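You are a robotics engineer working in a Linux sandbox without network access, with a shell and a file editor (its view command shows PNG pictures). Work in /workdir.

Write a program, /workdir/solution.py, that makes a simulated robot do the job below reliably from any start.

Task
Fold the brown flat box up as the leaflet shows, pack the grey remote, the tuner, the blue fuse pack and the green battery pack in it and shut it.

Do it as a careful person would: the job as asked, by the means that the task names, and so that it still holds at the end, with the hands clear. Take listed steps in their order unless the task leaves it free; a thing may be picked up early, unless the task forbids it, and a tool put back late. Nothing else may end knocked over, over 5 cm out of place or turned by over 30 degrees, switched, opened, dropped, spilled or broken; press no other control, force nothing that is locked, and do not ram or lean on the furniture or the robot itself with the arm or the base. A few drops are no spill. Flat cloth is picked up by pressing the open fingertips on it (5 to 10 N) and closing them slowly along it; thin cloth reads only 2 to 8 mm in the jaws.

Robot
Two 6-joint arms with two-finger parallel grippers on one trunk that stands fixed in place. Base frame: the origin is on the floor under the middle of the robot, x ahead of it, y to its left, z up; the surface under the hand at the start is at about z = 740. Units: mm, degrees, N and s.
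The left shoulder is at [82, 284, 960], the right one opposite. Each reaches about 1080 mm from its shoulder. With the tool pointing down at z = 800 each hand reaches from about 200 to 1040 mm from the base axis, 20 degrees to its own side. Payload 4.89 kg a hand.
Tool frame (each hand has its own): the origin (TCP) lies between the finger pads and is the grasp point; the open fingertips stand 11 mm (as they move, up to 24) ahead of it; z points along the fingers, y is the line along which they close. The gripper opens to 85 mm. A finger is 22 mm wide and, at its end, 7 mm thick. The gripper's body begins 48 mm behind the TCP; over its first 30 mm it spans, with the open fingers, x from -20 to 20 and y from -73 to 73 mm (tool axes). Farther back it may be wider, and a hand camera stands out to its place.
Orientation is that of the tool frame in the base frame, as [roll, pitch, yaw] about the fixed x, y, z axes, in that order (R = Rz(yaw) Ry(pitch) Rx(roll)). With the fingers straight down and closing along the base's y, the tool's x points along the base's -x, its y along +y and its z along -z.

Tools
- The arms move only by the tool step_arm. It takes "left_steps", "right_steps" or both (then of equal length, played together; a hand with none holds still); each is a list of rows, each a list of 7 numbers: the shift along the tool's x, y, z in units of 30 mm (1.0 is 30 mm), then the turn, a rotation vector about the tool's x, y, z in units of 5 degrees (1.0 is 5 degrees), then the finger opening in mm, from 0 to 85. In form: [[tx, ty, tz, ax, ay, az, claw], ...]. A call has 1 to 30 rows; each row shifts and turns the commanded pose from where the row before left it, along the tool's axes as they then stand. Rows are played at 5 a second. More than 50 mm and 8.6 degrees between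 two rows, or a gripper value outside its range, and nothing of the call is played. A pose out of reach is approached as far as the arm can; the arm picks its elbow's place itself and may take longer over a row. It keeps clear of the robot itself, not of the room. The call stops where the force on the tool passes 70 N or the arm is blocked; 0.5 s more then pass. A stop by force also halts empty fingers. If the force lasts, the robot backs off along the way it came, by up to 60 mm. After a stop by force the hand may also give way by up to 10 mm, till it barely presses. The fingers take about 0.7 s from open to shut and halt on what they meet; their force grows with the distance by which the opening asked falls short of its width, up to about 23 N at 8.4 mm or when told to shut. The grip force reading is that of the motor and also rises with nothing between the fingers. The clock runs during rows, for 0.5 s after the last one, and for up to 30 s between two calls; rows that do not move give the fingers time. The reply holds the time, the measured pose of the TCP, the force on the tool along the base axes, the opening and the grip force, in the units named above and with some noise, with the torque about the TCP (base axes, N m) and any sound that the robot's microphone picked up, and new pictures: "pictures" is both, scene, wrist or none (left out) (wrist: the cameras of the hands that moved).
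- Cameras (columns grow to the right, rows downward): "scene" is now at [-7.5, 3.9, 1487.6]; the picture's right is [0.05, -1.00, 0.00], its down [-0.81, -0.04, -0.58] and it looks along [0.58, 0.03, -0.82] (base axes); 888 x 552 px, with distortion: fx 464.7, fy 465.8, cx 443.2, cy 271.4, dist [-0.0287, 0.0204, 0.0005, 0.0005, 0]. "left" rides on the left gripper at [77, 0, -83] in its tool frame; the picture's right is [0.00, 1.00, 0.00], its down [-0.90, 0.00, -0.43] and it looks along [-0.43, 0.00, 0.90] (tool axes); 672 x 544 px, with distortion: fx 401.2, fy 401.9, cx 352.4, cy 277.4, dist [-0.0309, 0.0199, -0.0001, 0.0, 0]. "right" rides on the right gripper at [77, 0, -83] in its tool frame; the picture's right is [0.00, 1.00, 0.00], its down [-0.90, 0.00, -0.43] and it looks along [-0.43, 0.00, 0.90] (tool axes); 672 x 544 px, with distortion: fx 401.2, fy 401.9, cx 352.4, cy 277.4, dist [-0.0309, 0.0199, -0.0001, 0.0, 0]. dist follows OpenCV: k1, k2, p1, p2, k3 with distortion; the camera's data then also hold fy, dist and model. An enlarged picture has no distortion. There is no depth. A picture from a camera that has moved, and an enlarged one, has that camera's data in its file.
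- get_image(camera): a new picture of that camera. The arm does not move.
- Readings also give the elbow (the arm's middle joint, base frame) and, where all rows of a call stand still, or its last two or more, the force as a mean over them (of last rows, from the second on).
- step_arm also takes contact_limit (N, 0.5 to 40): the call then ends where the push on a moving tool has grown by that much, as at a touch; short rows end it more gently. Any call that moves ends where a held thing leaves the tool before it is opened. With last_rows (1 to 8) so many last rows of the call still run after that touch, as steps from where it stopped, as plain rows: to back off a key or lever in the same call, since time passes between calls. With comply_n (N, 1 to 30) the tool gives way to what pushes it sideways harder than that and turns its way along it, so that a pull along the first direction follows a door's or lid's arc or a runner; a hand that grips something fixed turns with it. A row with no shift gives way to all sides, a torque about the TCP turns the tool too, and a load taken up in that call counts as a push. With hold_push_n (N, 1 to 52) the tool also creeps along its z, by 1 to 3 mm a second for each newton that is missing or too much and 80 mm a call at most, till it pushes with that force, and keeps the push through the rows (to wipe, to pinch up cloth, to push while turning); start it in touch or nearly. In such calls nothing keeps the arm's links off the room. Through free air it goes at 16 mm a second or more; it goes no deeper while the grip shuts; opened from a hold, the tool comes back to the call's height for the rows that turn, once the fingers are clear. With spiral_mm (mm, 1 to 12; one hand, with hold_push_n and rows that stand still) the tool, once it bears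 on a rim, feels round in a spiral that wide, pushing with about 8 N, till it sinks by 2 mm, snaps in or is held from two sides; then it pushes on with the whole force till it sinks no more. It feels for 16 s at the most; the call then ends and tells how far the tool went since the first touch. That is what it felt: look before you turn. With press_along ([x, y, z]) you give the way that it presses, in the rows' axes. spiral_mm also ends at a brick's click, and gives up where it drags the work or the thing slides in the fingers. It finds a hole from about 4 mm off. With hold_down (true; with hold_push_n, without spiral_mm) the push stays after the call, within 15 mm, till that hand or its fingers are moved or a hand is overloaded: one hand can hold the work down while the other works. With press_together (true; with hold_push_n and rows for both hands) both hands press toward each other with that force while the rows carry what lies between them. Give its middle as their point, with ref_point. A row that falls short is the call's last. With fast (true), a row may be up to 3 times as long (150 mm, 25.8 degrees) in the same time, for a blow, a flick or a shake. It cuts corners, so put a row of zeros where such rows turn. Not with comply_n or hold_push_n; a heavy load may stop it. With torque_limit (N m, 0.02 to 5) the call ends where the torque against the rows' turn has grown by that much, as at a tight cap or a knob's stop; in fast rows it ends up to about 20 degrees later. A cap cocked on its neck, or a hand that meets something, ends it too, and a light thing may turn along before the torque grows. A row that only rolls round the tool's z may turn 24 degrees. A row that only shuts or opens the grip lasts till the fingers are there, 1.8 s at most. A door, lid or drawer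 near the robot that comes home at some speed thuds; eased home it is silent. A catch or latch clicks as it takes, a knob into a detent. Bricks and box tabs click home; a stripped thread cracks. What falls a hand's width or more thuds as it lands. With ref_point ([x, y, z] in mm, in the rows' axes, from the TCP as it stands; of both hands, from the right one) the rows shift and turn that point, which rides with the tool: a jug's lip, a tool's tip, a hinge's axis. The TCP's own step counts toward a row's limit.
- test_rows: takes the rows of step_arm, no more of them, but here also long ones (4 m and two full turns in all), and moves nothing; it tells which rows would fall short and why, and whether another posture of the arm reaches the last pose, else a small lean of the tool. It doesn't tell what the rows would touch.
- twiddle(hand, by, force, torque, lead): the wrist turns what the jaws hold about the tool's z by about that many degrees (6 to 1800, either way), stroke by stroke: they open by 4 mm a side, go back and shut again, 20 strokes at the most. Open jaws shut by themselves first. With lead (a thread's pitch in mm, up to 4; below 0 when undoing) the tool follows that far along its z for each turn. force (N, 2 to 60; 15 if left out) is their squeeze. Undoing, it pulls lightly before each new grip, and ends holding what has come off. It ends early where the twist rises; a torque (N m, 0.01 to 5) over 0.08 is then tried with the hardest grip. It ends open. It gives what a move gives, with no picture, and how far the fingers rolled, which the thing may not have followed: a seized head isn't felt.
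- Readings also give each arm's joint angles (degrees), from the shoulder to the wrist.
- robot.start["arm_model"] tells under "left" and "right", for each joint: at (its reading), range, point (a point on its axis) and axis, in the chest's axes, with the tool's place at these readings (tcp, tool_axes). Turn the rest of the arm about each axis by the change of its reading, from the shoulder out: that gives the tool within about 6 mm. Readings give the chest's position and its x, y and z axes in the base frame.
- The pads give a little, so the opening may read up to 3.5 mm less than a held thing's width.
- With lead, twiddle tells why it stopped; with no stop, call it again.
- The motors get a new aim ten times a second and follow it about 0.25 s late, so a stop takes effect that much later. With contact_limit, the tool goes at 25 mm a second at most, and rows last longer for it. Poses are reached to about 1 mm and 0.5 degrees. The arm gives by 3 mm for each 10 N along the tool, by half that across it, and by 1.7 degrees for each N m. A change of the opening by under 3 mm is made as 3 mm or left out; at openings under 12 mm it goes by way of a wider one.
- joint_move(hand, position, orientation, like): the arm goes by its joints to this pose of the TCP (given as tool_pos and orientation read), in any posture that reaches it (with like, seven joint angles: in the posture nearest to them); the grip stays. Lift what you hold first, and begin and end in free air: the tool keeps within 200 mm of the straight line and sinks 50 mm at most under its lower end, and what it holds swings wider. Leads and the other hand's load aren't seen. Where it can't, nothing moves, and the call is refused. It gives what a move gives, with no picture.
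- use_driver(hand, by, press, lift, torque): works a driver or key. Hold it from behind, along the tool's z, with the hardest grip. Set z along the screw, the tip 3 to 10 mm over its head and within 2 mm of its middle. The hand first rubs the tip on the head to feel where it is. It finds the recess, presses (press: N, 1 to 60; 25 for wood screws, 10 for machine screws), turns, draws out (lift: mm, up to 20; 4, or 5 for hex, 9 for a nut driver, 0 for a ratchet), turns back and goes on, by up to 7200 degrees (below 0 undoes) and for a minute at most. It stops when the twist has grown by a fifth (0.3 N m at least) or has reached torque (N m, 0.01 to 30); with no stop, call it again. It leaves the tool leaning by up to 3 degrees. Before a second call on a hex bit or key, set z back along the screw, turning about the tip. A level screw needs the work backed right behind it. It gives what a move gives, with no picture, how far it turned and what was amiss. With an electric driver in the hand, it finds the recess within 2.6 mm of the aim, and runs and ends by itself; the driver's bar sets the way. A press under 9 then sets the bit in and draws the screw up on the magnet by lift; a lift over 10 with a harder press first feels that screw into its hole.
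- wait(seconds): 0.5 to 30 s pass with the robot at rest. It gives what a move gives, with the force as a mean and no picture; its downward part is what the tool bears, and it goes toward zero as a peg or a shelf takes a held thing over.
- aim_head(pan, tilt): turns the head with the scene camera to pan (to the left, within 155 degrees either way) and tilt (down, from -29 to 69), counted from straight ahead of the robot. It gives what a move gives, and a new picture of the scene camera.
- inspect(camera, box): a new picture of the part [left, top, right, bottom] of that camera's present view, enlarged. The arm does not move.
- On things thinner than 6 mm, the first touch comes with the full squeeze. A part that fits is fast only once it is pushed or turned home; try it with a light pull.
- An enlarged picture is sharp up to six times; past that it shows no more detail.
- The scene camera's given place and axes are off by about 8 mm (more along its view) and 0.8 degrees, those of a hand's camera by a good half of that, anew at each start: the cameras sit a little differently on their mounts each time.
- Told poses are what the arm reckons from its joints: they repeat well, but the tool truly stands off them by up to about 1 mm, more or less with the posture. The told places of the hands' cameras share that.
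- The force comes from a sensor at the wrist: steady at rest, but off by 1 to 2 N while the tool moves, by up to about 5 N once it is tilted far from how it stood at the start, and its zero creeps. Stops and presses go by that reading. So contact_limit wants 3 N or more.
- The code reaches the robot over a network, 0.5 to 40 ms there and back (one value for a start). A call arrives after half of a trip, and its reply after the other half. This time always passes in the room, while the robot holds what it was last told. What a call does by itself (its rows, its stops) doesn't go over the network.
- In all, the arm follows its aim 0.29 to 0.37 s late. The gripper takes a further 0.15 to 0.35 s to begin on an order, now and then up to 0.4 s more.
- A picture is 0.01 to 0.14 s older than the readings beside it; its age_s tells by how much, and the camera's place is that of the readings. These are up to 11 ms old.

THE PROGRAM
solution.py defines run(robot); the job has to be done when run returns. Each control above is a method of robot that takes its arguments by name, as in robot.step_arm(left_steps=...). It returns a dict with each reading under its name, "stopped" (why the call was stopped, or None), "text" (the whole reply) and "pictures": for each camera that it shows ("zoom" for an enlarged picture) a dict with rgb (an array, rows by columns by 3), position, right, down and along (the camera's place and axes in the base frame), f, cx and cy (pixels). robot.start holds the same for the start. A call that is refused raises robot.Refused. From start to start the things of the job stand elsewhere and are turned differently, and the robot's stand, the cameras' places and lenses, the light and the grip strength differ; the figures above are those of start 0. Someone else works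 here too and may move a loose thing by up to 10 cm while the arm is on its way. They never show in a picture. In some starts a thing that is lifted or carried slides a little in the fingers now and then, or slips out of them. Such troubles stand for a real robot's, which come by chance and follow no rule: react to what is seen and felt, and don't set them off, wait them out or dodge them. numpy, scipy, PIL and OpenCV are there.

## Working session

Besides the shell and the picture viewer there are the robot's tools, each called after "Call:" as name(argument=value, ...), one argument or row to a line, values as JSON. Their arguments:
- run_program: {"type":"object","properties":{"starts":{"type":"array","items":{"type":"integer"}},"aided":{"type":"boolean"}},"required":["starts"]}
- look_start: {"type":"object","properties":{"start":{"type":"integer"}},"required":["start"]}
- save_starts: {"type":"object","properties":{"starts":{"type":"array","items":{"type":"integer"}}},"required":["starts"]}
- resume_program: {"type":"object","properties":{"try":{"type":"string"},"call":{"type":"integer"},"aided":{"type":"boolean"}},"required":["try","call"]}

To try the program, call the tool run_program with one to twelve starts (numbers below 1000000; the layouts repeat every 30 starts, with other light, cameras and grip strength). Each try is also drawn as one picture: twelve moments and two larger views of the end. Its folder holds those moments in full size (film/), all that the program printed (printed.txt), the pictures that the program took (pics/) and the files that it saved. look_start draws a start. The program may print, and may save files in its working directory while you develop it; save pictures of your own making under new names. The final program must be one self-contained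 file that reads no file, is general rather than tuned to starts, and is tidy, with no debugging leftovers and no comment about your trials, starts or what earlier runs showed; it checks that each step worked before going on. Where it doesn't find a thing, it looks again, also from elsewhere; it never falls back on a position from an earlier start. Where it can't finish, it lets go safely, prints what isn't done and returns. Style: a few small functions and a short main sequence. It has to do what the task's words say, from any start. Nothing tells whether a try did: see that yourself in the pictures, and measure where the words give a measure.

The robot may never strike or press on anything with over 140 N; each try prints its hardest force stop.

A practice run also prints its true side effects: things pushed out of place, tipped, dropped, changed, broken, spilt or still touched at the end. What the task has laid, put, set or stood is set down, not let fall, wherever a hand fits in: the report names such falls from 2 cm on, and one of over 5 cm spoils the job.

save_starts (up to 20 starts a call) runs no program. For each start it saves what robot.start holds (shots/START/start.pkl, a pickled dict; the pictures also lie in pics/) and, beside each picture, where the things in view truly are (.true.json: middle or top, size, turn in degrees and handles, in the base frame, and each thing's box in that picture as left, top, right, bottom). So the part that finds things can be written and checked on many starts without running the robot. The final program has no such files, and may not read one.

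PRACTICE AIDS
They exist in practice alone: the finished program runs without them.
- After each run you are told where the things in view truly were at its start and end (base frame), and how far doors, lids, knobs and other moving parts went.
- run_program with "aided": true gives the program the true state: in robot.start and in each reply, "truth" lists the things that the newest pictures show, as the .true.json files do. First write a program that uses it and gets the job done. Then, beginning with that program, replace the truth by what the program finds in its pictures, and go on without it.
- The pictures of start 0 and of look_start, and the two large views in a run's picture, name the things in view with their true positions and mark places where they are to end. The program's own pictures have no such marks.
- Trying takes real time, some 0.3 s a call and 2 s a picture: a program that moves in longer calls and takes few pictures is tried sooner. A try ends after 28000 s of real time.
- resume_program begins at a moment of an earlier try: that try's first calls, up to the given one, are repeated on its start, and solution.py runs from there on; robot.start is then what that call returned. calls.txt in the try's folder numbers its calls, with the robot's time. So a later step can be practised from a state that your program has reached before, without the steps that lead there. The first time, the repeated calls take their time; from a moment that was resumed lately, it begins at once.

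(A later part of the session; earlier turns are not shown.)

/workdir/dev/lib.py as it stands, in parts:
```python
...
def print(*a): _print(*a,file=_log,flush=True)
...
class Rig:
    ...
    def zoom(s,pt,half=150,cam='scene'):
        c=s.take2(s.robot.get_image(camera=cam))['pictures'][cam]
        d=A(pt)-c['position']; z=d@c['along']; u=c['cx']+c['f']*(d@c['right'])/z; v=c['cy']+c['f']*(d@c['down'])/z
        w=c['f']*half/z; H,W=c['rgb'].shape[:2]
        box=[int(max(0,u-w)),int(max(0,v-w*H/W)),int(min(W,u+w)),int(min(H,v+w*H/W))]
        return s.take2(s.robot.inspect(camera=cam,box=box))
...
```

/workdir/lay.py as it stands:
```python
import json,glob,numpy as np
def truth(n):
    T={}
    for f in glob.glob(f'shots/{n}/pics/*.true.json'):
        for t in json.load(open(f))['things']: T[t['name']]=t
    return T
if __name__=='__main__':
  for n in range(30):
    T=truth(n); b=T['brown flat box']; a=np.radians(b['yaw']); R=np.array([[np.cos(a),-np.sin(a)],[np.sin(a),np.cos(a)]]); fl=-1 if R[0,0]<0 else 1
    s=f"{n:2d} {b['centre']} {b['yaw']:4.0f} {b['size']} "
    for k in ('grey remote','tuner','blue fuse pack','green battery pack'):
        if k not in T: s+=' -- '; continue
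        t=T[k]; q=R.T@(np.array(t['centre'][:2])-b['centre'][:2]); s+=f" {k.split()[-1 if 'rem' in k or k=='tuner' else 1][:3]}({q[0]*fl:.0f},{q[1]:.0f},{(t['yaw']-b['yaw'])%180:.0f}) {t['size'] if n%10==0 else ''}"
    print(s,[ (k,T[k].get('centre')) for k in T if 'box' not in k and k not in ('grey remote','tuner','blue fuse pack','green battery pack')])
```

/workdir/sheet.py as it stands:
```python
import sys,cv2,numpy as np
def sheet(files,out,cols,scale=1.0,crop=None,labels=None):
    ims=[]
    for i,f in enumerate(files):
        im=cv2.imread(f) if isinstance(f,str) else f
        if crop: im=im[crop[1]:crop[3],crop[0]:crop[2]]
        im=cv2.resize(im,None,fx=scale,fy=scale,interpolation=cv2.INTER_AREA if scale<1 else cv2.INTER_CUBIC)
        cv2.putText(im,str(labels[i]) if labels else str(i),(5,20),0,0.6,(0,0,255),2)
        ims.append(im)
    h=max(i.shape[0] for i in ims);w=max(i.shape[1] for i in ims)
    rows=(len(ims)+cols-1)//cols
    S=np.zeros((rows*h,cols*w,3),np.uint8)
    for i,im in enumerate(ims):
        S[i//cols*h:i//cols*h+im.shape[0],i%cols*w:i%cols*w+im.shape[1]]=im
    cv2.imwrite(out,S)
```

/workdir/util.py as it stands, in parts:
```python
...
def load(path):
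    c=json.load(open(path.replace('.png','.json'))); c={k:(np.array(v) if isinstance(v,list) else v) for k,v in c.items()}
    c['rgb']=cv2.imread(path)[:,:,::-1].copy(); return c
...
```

```bash
cd /workdir && ls pics | head -50; ls runs/039_start1 runs/039_start1/pics; cat runs/039_start*/log.txt | cut -c1-300; python3 lay.py | cut -c1-200
```

```text
a.png
all0.png
all1.png
blank.png
leaf.png
s.png
top0.png
top1.png
runs/039_start1:
calls.txt
film
film.png
log.txt
pics
printed.txt
solution.py

runs/039_start1/pics:
000_left.json
000_left.png
000_right.json
000_right.png
000_scene.json
000_scene.png
003_scene.json
003_scene.png
004_zoom.json
004_zoom.png
006_left.json
006_left.png
007_right.json
007_right.png
010_left.json
010_left.png
011_right.json
011_right.png
015_scene.json
015_scene.png
016_zoom.json
016_zoom.png
018_left.json
018_left.png
019_right.json
019_right.png
024_left.json
024_left.png
025_right.json
025_right.png
shares [0.89, 0.59, 0.43, 0.72, 0.89]
box [569.4  17.6 352.4] true [569.  18.  -8.] errors [([0.81, 0.92, -0.64], array([ 3.8, 14.5,  0.5])), ([0.3, 0.47, 0.29], array([-3.6,  0.8, -8.8])), ([-0.37, 0.06, -0.42], array([4.9, 2.1, 6.6]))] 9.7 13.144396543502808
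left [-0.4  0.5  0.1] [-9.7, 25.5, 0.0, 102.5, 127.8, 89.9, -8.6]
right [-0.2 -0.5  0.2] [2.7, 15.2, 0.0, 118.0, 133.2, 89.8, -87.2]
left [-0.7 -0.  -0.5] [-5.6, 38.2, 0.0, 81.2, 119.2, 90.0, 28.2]
right [-0.5 -0.5 -0.2] [7.4, 39.1, 0.0, 79.6, 118.7, 89.8, 64.4]
done 29.4
shares [0.77, 0.47, 0.43, 0.59, 0.67]
box [698.4 107.3 150.7] true [699. 107. 151.] errors [([-0.17, 0.01, -0.08], array([-12.5,   2.6,  12.5])), ([-0.29, 0.33, -0.18], array([-5.7, -2.2,  1.1])), ([0.27, -0.18, -0.29], array([-1.3,  0.3, -8.3]))] 9.0 12.817109107971191
left [-20.1  18.6 164.8] [1.1, 67.4, 0.0, 1.1, 68.8, 90.1, 33.6]
right [ -4.4  25.8 164.5] [-13.0, 10.1, 0.0, 96.4, 106.3, 90.0, -95.4]
left [ 3.4 22.8 -2.6] [-8.0, 15.1, 0.0, 118.7, 134.1, 89.7, 34.4]
right [  2.6 -14.4  20.3] [-8.8, 36.8, 0.0, 80.1, 116.8, 90.3, -62.2]
done 24.6
shares [0.9, 0.61, 0.5, 0.81, 0.71]
box [760.2  14.9  15.9] true [761.  15.  16.] errors [([0.69, -0.34, -0.36], array([21.6, 10.6, -3.2])), ([0.08, 0.26, 0.34], array([ 8.4,  2.5, -4.2])), ([0.29, -0.14, 0.41], array([0.3, 1.1, 5.3]))] 9.4 12.232096195220947
left [-14.6 -22.4 161.4] [-7.7, 67.7, 0.0, 1.2, 69.2, 90.2, -76.9]
right [  5.7  19.  160.3] [-0.3, 45.4, 0.0, 43.9, 89.1, 90.0, -71.3]
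left [ -1.8 -19.1  -1.8] [-12.7, 23.4, 0.0, 106.4, 130.4, 89.8, -60.0]
right [ 1.5  2.6 20. ] [-4.3, 25.5, 0.0, 99.0, 124.7, 90.1, -1.3]
done 24.8
shares [0.78, 0.48, 0.55, 0.66, 0.58]
box [639.6  14.7  25.8] true [640.  15.  26.] errors [([1.01, -1.09, -0.36], array([13.1, 10.4, 16.8])), ([0.56, 0.31, -0.1], array([ -7.4,   2.5, -13.3])), ([-0.63, 0.17, 0.25], array([ 0.6,  0.4, 13. ]))] 8.7 12.799164772033691
left [0.2 0.6 0.4] [-3.1, 34.7, 0.0, 87.2, 121.9, 90.2, -79.8]
right [-0.4 -0.7 -0.2] [-2.9, 12.2, 0.0, 122.0, 134.1, 89.9, 57.1]
left [-0.3  0.6  0.6] [-2.9, 44.9, 0.0, 68.9, 113.7, 90.2, -78.1]
right [-0.4 -0.3 -0.5] [-2.7, 39.3, 0.0, 79.3, 118.6, 90.2, -21.8]
done 26.3
 0 [499.0, -30.0, 741.0]    4 [203.0, 173.0, 3.0]  rem(-73,-277,124) [42.0, 125.0, 19.0] tun(83,-234,43) [42.0, 74.0, 17.0] fus(122,509,20) [50.0, 36.0, 22.0] bat(124,432,132) [55.0, 32.0, 18.0] []
 1 [569.0, 18.0, 741.0]   -8 [203.0, 173.0, 3.0]  rem(18,-259,8)  tun(221,-200,41)  fus(65,382,9)  bat(171,376,42)  []
 2 [615.0, -79.0, 741.0]   24 [203.0, 173.0, 3.0]  rem(-175,-281,80)  tun(-165,-142,38)  fus(265,345,160)  bat(155,490,54)  []
 3 [622.0, 21.0, 741.0]   -5 [203.0, 173.0, 3.0]  rem(53,-263,91)  tun(288,-251,139)  fus(209,359,98)  bat(58,449,128)  []
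 4 [650.0, 23.0, 741.0]   24 [203.0, 173.0, 3.0]  rem(-119,-322,81)  tun(69,-280,47)  fus(160,347,43)  bat(348,253,94)  []
 5 [553.0, 32.0, 741.0]   19 [203.0, 173.0, 3.0]  rem(-136,-324,7)  tun(76,-331,143)  fus(175,331,39)  bat(70,397,142)  [('leaflet', [889.0, 115.0, 873.0])]
 6 [668.0, -201.0, 741.0]    4 [203.0, 173.0, 3.0]  rem(-44,-307,40)  tun(230,-210,19)  fus(124,419,9)  bat(-61,387,147)  []
 7 [598.0, -110.0, 741.0]  -15 [203.0, 173.0, 3.0]  rem(75,-267,121)  tun(240,-140,102)  fus(-126,379,31)  bat(-29,383,18)  []
 8 [684.0, -26.0, 741.0]    7 [203.0, 173.0, 3.0]  rem(53,-337,94)  tun(-164,-401,91)  fus(-9,413,145)  bat(143,382,130)  []
 9 [566.0, 48.0, 741.0]   -7 [203.0, 173.0, 3.0]  rem(15,-333,176)  tun(-107,-278,168)  fus(53,423,149)  bat(-76,386,87)  []
10 [649.0, -123.0, 741.0]    0 [203.0, 173.0, 3.0]  rem(-3,-317,27) [42.0, 125.0, 19.0] tun(175,-264,73) [42.0, 74.0, 17.0] fus(-46,386,31) [50.0, 36.0, 22.0] bat(-130,406,73) [55.0, 32.0, 18.0] []
11 [699.0, 107.0, 741.0]  151 [203.0, 173.0, 3.0]  rem(195,494,29)  tun(302,371,0)  fus(146,-259,65)  bat(-221,-152,75)  []
12 [611.0, -131.0, 741.0]   13 [203.0, 173.0, 3.0]  rem(-134,-249,161)  tun(17,-330,32)  fus(45,459,5)  bat(161,384,156)  []
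13 [603.0, 15.0, 741.0]   17 [203.0, 173.0, 3.0]  rem(178,-313,148)  tun(-105,-297,150)  fus(115,438,161)  bat(27,399,65)  []
14 [547.0, -154.0, 741.0]  -14 [203.0, 173.0, 3.0]  rem(74,-258,151)  tun(235,-249,119)  fus(128,463,113)  bat(-62,445,35)  []
15 [610.0, 147.0, 741.0]  -20 [203.0, 173.0, 3.0]  rem(367,-260,111)  tun(236,-417,171)  fus(-177,340,29)  bat(-61,427,174)  []
16 [761.0, 15.0, 741.0]   16 [203.0, 173.0, 3.0]  rem(6,-319,145)  tun(-161,-319,71)  fus(290,323,91)  bat(17,414,113)  []
17 [561.0, -176.0, 741.0]    7 [203.0, 173.0, 3.0]  rem(-65,-274,140)  tun(219,-175,91)  fus(240,474,159)  bat(23,467,47)  []
18 [628.0, -138.0, 741.0]    4 [203.0, 173.0, 3.0]  rem(-67,-280,17)  tun(46,-274,115)  fus(-39,533,124)  bat(-83,413,174)  []
19 [571.0, 65.0, 741.0]   18 [203.0, 173.0, 3.0]  rem(-208,-361,172)  tun(-50,-355,11)  fus(357,313,137)  bat(38,460,32)  []
20 [581.0, -150.0, 741.0]   22 [203.0, 173.0, 3.0]  rem(31,-349,141) [42.0, 125.0, 19.0] tun(-103,-260,120) [42.0, 74.0, 17.0] fus(180,405,159) [50.0, 36.0, 22.0] bat(351,308,141) [55.0, 32.0, 18.0] [
21 [647.0, 0.0, 741.0]    3 [203.0, 173.0, 3.0]  rem(-52,-344,166)  tun(66,-332,132)  fus(-21,480,31)  bat(211,282,110)  []
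22 [546.0, -33.0, 741.0]  -10 [203.0, 173.0, 3.0]  rem(75,-320,26)  tun(199,-256,156)  fus(-26,402,153)  bat(131,379,49)  [('leaflet', [876.0, -64.0, 873.0])]
23 [616.0, -154.0, 741.0]   -7 [203.0, 173.0, 3.0]  rem(-12,-271,83)  tun(240,-179,134)  fus(-117,383,61)  bat(-50,515,6)  []
24 [484.0, -69.0, 741.0]   -3 [203.0, 173.0, 3.0]  rem(34,-329,155)  tun(207,-264,103)  fus(-66,402,7)  bat(-25,483,174)  []
25 [613.0, -78.0, 741.0]   10 [203.0, 173.0, 3.0]  rem(-54,-290,109)  tun(138,-335,160)  fus(205,279,178)  bat(207,368,26)  []
26 [640.0, 15.0, 741.0]   26 [203.0, 173.0, 3.0]  rem(-233,-266,4)  tun(-2,-365,83)  fus(221,213,77)  bat(298,178,79)  []
27 [499.0, 106.0, 741.0]    8 [203.0, 173.0, 3.0]  rem(-68,-402,32)  tun(220,-457,115)  fus(33,411,116)  bat(228,240,100)  [('leaflet', [819.0, -18.0, 873.0])]
28 [506.0, 26.0, 741.0]    2 [203.0, 173.0, 3.0]  rem(34,-225,96)  tun(91,-350,62)  fus(28,406,47)  bat(232,357,15)  []
29 [575.0, 186.0, 741.0]  173 [203.0, 173.0, 3.0]  rem(-5,523,78)  tun(111,459,151)  fus(203,-232,2)  bat(-32,-324,2)  []
```

View /workdir/start0/pics/000_scene.png

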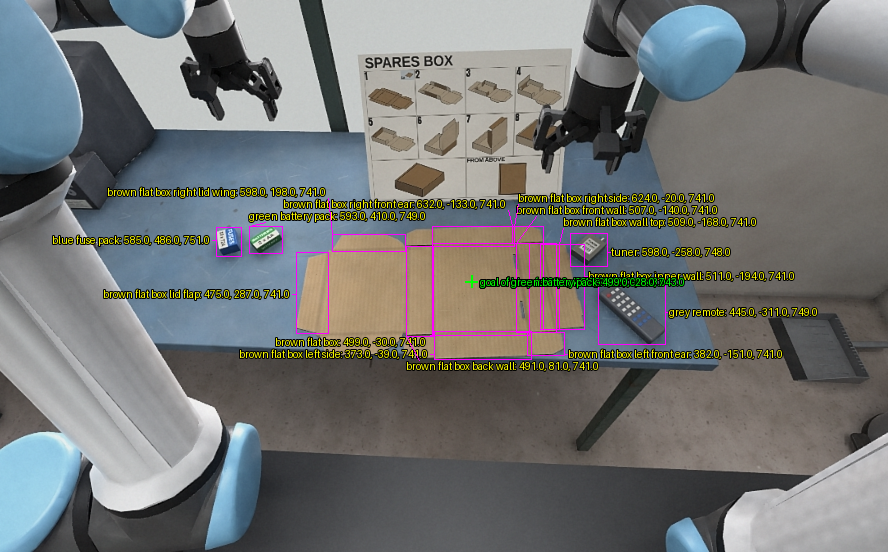

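View /workdir/pics/leaf.png

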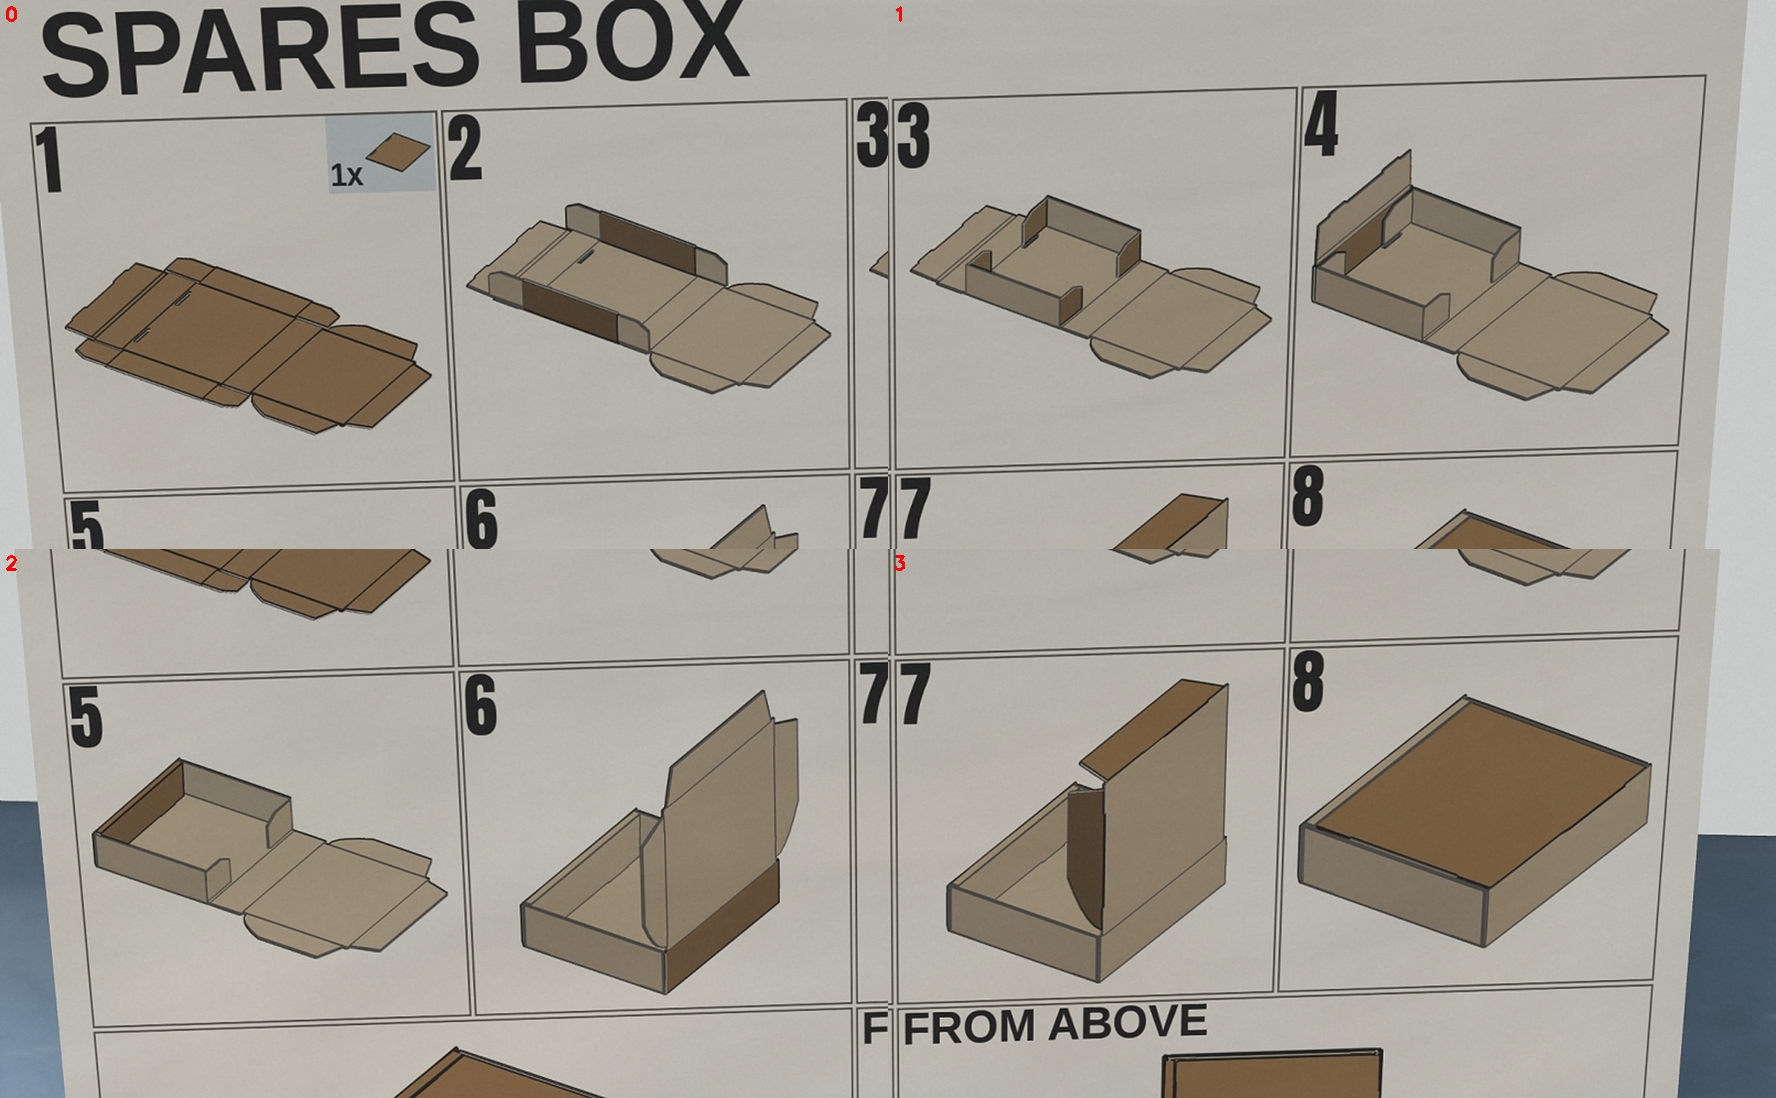

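```bash
cd /workdir && python3 -c "
from sheet import sheet; import glob
f=[]
for s in (1,11,16,26):
    z=sorted(glob.glob(f'runs/039_start{s}/pics/*zoom.png')); f.append(z[-1])
sheet(f,'pics/s.png',2,0.9)
f=[]
for s in (1,11,16,26):
    z=sorted(glob.glob(f'runs/039_start{s}/pics/*left.png')+glob.glob(f'runs/039_start{s}/pics/*right.png')); f+=z[-4:]
sheet(f,'pics/a.png',4,0.6)
"
```

```text
(no output)
```

View /workdir/pics/s.png

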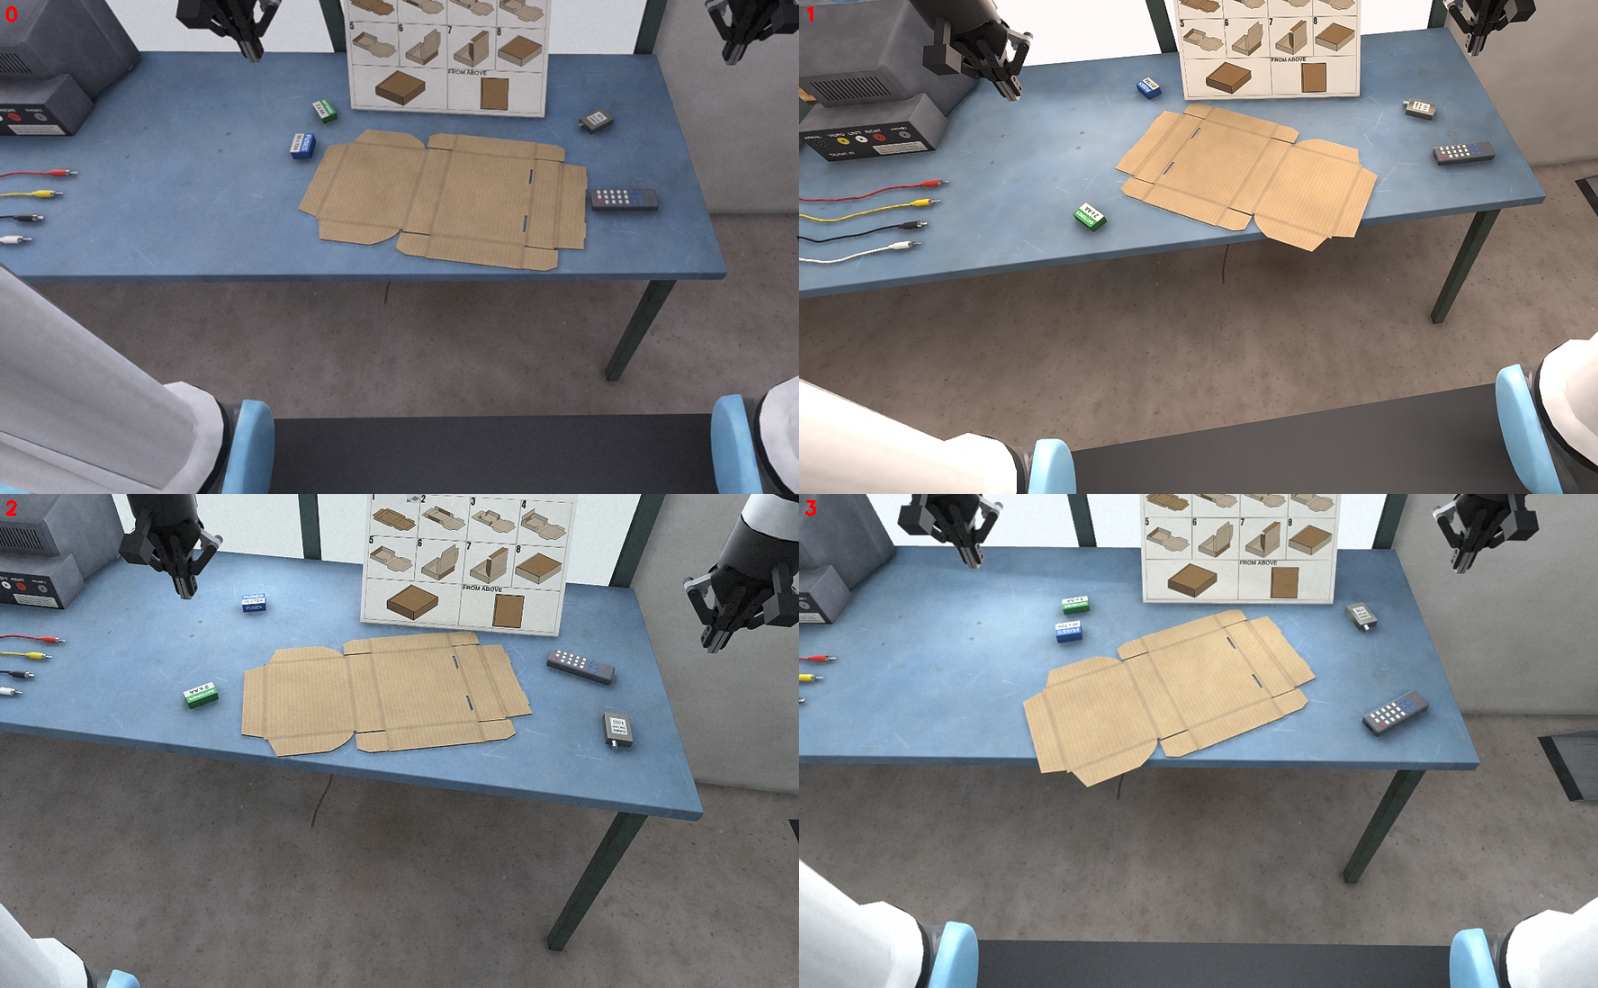

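View /workdir/pics/a.png

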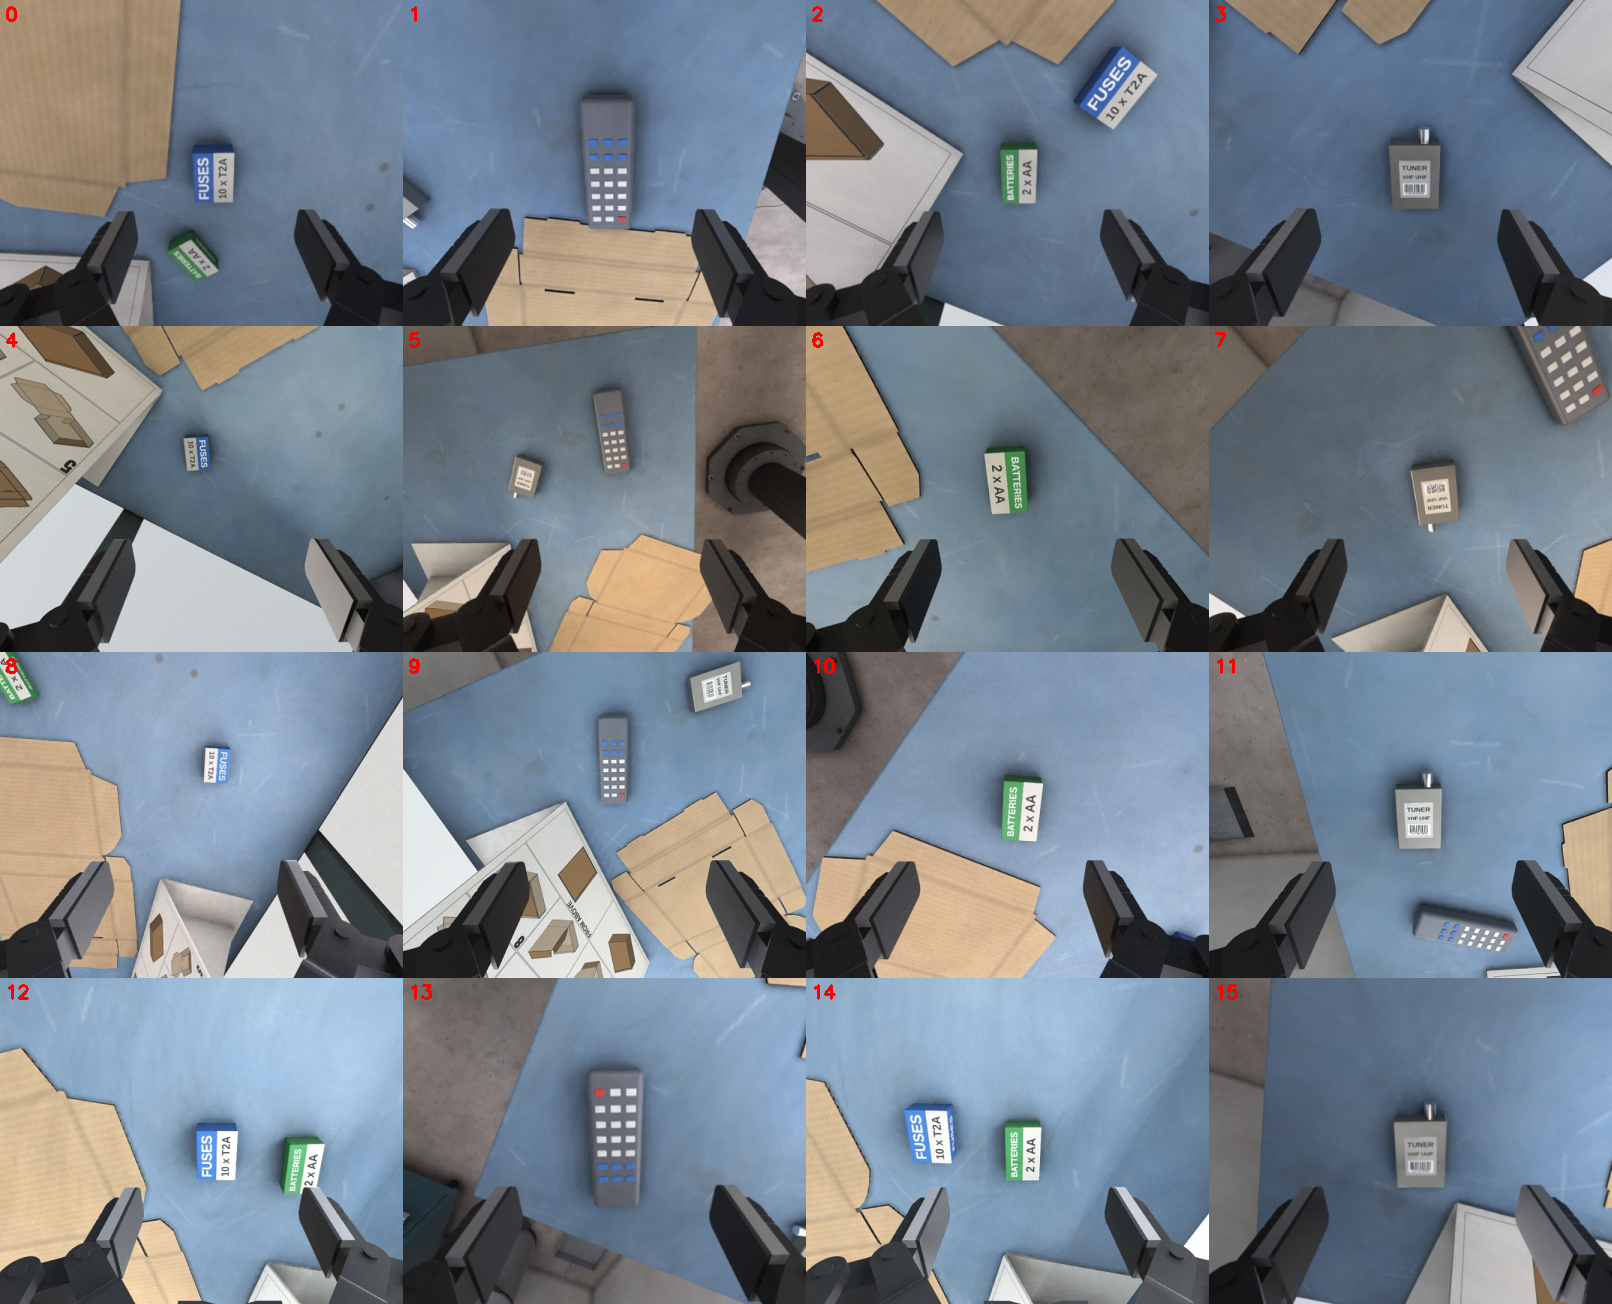

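```bash
cd /workdir && grep -l "press 20" runs/*/log.txt; f=$(grep -l "press 20" runs/*/log.txt | tail -1); cut -c1-260 $f | sed 's/  */ /g; s/[LR]baea=[0-9.]* //g' | tail -32; python3 - <<'E'
import pickle,numpy as np
s=pickle.load(open('shots/0/start.pkl','rb')); m=s['arm_model']['left']
print(m if not isinstance(m,dict) else {k:(v if k!='joints' else None) for k,v in m.items()})
for j in (m['joints'] if isinstance(m,dict) and 'joints' in m else []): print(j)
E
```

```text
runs/023_start0/log.txt
a106 w=37.8 gap=40.9 182.8 FR [-3.6 0.2 7.7] FL [-0.9 5.5 48.4] frwa=90.7 inwa=88.5 Lfrea=91.5 Lsi=81.1 Rfrea=91.7 Rsi=79.8 wato=12.1 [497.0, -30.0, 741.0] 4.0 0
a120 w=33.8 gap=38.9 185.8 FR [-4.3 2.9 11.2] FL [-0.6 5.1 48.1] frwa=89.3 inwa=101.9 Lfrea=89.5 Lsi=81.3 Rfrea=89.5 Rsi=81.3 wato=11.7 [497.0, -30.0, 741.0] 4.0 0
a135 w=28.2 gap=32.4 188.6 FR [-5.7 4.8 20. ] FL [-0.6 4.5 47.5] frwa=89.5 inwa=110.2 Lfrea=89.5 Lsi=82.6 Rfrea=89.5 Rsi=82.6 wato=13.6 [498.0, -30.0, 741.0] 4.0 0
STOP stopped in row 2 (right hand): the held thing left the tool; the comma
STOP stopped in row 2 (right hand): the held thing left the tool; the comma
a150 w=23.0 gap=31.7 194.9 FR [-4.3 1.9 18.8] FL [-0.5 0. 0.6] frwa=89.7 inwa=120.9 Lfrea=89.6 Lsi=85.4 Rfrea=89.6 Rsi=85.4 wato=22.7 [499.0, -32.0, 742.0] 4.0 0
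STOP stopped in row 1 (right hand): the held thing left the tool; the comma
a165 w=17.5 gap=18.7 198.7 FR [0.2 1.1 0.5] FL [-0.4 -0.2 1.2] frwa=90.4 inwa=124.7 Lfrea=89.8 Lsi=86.8 Rfrea=89.8 Rsi=86.8 wato=29.3 [499.0, -32.0, 741.0] 4.0 0
a180 w=12.0 gap=17.3 201.9 FR [1.8 2.8 6.6] FL [-0.8 -0.1 0.7] frwa=90.4 inwa=125.4 Lfrea=89.9 Lsi=87.0 Rfrea=89.9 Rsi=87.0 wato=33.6 [499.0, -35.0, 742.0] 4.0 0
over 205.2 FR [0.4 2.5 6.2] FL [-0.6 0.1 0.7] frwa=90.4 inwa=125.0 Lfrea=89.9 Lsi=87.2 Rfrea=89.9 Rsi=87.2 wato=35.7 [498.0, -36.0, 742.0] 4.0 0
press 4 gap=15.7 z=53.6 206.7 FR [-1.4 -0.6 10.2] FL [-1.4 0.8 4.9] frwa=90.5 inwa=124.6 Lfrea=89.9 Lsi=87.3 Rfrea=89.9 Rsi=87.3 wato=38.4 [498.0, -36.0, 742.0] 4.0 0
press 8 gap=14.4 z=53.0 208.0 FR [-1.3 -1.7 11.9] FL [-5.7 2.6 13.2] frwa=90.5 inwa=123.4 Lfrea=89.9 Lsi=87.4 Rfrea=89.9 Rsi=87.4 wato=42.6 [498.0, -36.0, 742.0] 4.0 0
press 12 gap=14.0 z=52.5 209.3 FR [ 2. -2.5 9.1] FL [-7.4 3.5 20.3] frwa=90.4 inwa=122.1 Lfrea=89.9 Lsi=87.5 Rfrea=89.9 Rsi=87.5 wato=46.4 [499.0, -36.0, 742.0] 4.0 0
press 16 gap=13.7 z=52.1 210.6 FR [ 2.9 -2.8 7.1] FL [-9.2 4.7 28.7] frwa=90.3 inwa=120.6 Lfrea=89.8 Lsi=87.6 Rfrea=89.8 Rsi=87.6 wato=50.2 [499.0, -36.0, 742.0] 4.0 0
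press 20 gap=12.8 z=50.4 211.8 FR [ 2.1 -4.7 4.5] FL [-8.6 8.1 33.7] frwa=89.4 inwa=103.3 Lfrea=89.6 Lsi=88.3 Rfrea=89.6 Rsi=88.3 wato=70.8 [499.0, -36.0, 742.0] 4.0 0
pressed 211.8 FR [ 2.1 -4.7 4.5] FL [-8.6 8.1 33.7] frwa=89.4 inwa=103.3 Lfrea=89.6 Lsi=88.3 Rfrea=89.6 Rsi=88.3 wato=70.8 [499.0, -36.0, 742.0] 4.0 0
opened 214.0 FR [0.4 0.3 0.7] FL [-7.6 3.6 32.8] bawa=-1.4 frwa=89.4 inwa=103.2 Lfrea=89.6 Lsi=88.3 Rfrea=89.6 Rsi=88.3 wato=70.8 [500.0, -36.0, 744.0] 4.0 2
rolled 218.4 FR [ 0.7 0.3 -0.5] FL [-0.4 -0.2 -0.1] bawa=1.2 frwa=86.3 inwa=95.4 Lfrea=89.3 Lsi=88.3 li=1.4 Rfrea=89.3 Rsi=88.2 wato=48.4 [494.0, -53.0, 826.0] 2.0 18
{'at': [-9.19, 15.76, 0.0, 92.04, 107.78, 90.02, -9.19], 'range': [[-170.0, 170.0], [-95.0, 112.0], [0.0, 0.0], [2.0, 164.0], [-66.0, 273.0], [-170.0, 170.0], [-175.0, 175.0]], 'point': [[60.0, 420.0, 0.0], [82.0, 283.8, 0.0], [82.0, 283.8, 0.0], [175.1, 431.5, 409.0], [543.5, 491.1, 289.2], [563.8, 365.7, 289.2], [662.5, 381.7, 189.1]], 'axis': [[0.0, 0.0, -1.0], [-0.1596, 0.9872, 0.0], [0.0, 0.0, 0.0], [-0.1596, 0.9872, 0.0], [0.1596, -0.9872, 0.0], [0.9872, 0.1596, -0.0004], [0.0005, -0.0002, 1.0]], 'slides': [False, False, False, False, False, False, False], 'tcp': [662.4, 381.7, 47.1], 'tool_axes': [[-1.0, 0.0, 0.0005], [0.0, 1.0, 0.0002], [-0.0005, 0.0002, -1.0]]}
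```

```bash
cd /workdir && f=$(grep -l "back ears" runs/*/log.txt | tail -1); echo $f; cut -c1-230 $f | sed 's/  */ /g' | head -40; sed -n 17,24p runs/039_start16/calls.txt | cut -c1-400
```

```text
runs/017_start0/log.txt
press right [-1.9 1. 47.7] e [ 4. -0.1 19.4]
press right [-5.2 -2.6 48.5] e [ 2.4 -0. 18.7]
card top 743.1 [-1.5 1.6 7.2]
down 1.0 [-0.2 0.7 0.2]
edge -1.1 z 2.2 f [14.6 -1.2 0.2] c 4.9 holder [-5.8 -2.3 48.8]
lifted [7.2 0.4 3.6]
top 158 [ 3.7 1.3 11.9]
side 45.7 FR [-4.6 -0.5 47.8] FL [-0.1 0.4 -0.1] {'right front ear': -13.3, 'right side': 86.9, 'right back ear': -13.3} [499.0, -30.0, 741.0] 4.0 0
press right [ 6.4 -1.1 45.4] e [ 6.1 -0.1 19.7]
card top 743.1 [-3.6 1.8 10.7]
down 0.2 [-0.1 0.2 0.6]
edge 0.4 z 0.7 f [-13.8 -1.7 2.7] c 4.8 holder [ 6.8 -1.1 45.6]
lifted [-10. 3.9 7.2]
top 158 [-6.7 1.6 6.4]
side 82.0 FR [ 6. -0.5 45.5] FL [-0.1 0.2 0. ] {'right front ear': -13.3, 'left front ear': -27.9, 'right side': 86.9, 'left side': 90.4, 'right back ear': -13.3, 'left back ear': -28.0} [499.0, -30.0, 741.0] 4.0 0
ear -1 1 [0.3 1.5 0.3]
ear 1 1 [-0.9 1.4 0.4]
back ears 105.8 FR [-1.3 1.1 -1. ] FL [-0.4 0.1 -0.1] {'right front ear': -13.3, 'left front ear': -27.9, 'right side': 80.8, 'left side': 83.9, 'right back ear': 77.1} [497.0, -30.0, 742.0] 4.0 0
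press left [-3.3 -0.5 46.3] e [ 3.7 0.6 19.2]
ear 1 -1 [-0.6 -0.6 0.4]
ear -1 -1 [ 1.5 -0.4 0.1]
front ears 138.3 FR [ 0. 0. -0.5] FL [-2.8 2.1 48.6] {'right front ear': 78.0, 'left front ear': 77.2, 'right side': 81.8, 'left side': 84.2, 'right back ear': 77.1, 'left back ear': 76.1} [497.0, -30.0, 741.0] 4.0 0
press left [-2.8 2. 48.9] e [ 4.1 0.4 19.2]
card top 742.8 [-2.2 -1.6 14.1]
down 0.4 [-0.8 -0.1 6.6]
edge 1.1 z 0.5 f [ 0.2 -8.3 7.9] c 3.1 holder [-0.5 -0.5 47.8]
chain 150.5 FR [ 0.3 -0.2 0.3] FL [-0.9 0. 47.9] {'wall top': 4.8, 'inner wall': -1.5, 'right front ear': 78.0, 'left front ear': 77.2, 'right side': 81.8, 'left side': 84.2, 'right back ear': 77.1, 'left back ear': 76.1} [497.
wall up 154.0 FR [-0.4 -0.3 0. ] FL [-0.9 -0.1 48. ] {'wall top': 4.8, 'inner wall': -1.5, 'right front ear': 78.0, 'left front ear': 77.2, 'right side': 81.8, 'left side': 84.2, 'right back ear': 77.1, 'left back ear': 76.1} [49
front lifted 155.9 FR [ 0.6 0.2 -0.1] FL [-0.6 0.3 47.4] {'wall top': 4.8, 'inner wall': -1.5, 'right front ear': 78.0, 'left front ear': 77.2, 'right side': 81.8, 'left side': 84.2, 'right back ear': 77.1, 'left back ear': 76.1
raised 161.2 FR [-1. 1.1 -0.2] FL [-0.7 0. 47.7] {'wall top': 4.8, 'inner wall': -1.5, 'right front ear': 78.0, 'left front ear': 77.2, 'right side': 81.8, 'left side': 84.2, 'right back ear': 77.1, 'left back ear': 76.1} [497
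90 163.7 FR [-1.2 1.2 -0.2] FL [-0.7 0.1 48.2] {'wall top': 4.8, 'inner wall': -1.5, 'right front ear': 78.0, 'left front ear': 77.2, 'right side': 81.8, 'left side': 84.2, 'right back ear': 77.1, 'left back ear': 76.1} [497.0, 
a105 w=44.9 gap=46.8 [] 165.7 FR [-0.9 1. -0.1] FL [-0.7 0.4 48. ] {'wall top': 4.8, 'inner wall': -1.5, 'right front ear': 78.0, 'left front ear': 77.2, 'right side': 81.8, 'left side': 84.2, 'right back ear': 77.1, 'left back
a120 w=40.9 gap=40.9 [] 167.8 FR [-0.3 0.8 -0.2] FL [-1.1 0.3 47.9] {'wall top': 4.8, 'inner wall': -1.5, 'right front ear': 78.0, 'left front ear': 77.2, 'right side': 81.8, 'left side': 84.2, 'right back ear': 77.1, 'left back
a135 w=34.9 gap=34.7 [] 170.2 FR [-0.6 0.9 0.3] FL [-1.1 0.1 48. ] {'wall top': 4.8, 'inner wall': -1.5, 'right front ear': 78.0, 'left front ear': 77.2, 'right side': 81.8, 'left side': 84.2, 'right back ear': 77.1, 'left back
a150 w=27.7 gap=27.5 [] 172.3 FR [-0.5 0.8 -0.1] FL [-0.7 0.1 47.7] {'wall top': 4.8, 'inner wall': -1.5, 'right front ear': 78.0, 'left front ear': 77.2, 'right side': 81.8, 'left side': 84.2, 'right back ear': 77.1, 'left back
a160 w=22.3 gap=22.9 [] 174.7 FR [0.6 0.5 0. ] FL [-1. 0.1 47.7] {'wall top': 4.8, 'inner wall': -1.5, 'right front ear': 78.0, 'left front ear': 77.2, 'right side': 81.8, 'left side': 84.2, 'right back ear': 77.1, 'left back ea
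a170 w=16.7 gap=16.7 [] 177.0 FR [0.4 0.4 0. ] FL [-1.1 0. 48.1] {'wall top': 4.8, 'inner wall': -1.5, 'right front ear': 78.0, 'left front ear': 77.2, 'right side': 81.8, 'left side': 84.2, 'right back ear': 77.1, 'left back ea
a180 w=8.0 gap=7.2 [] 179.4 FR [0.3 0.4 0. ] FL [-1. 0. 47.7] {'wall top': 4.8, 'inner wall': -1.5, 'right front ear': 78.0, 'left front ear': 77.2, 'right side': 81.8, 'left side': 84.2, 'right back ear': 77.1, 'left back ear'
rolled 182.7 FR [0.2 0.4 0. ] FL [-0.4 0.3 47.5] {'wall top': 4.8, 'right front ear': 78.0, 'left front ear': 77.2, 'right side': 81.8, 'left side': 84.2, 'right back ear': 77.1, 'left back ear': 76.1} [497.0, -30.0, 741.0] 4.0 0
17 17.8 s get_image
18 18.7 s step_arm
19 22.7 s step_arm
20 22.7 s get_image
21 22.7 s get_image
22 24.8 s step_arm
```

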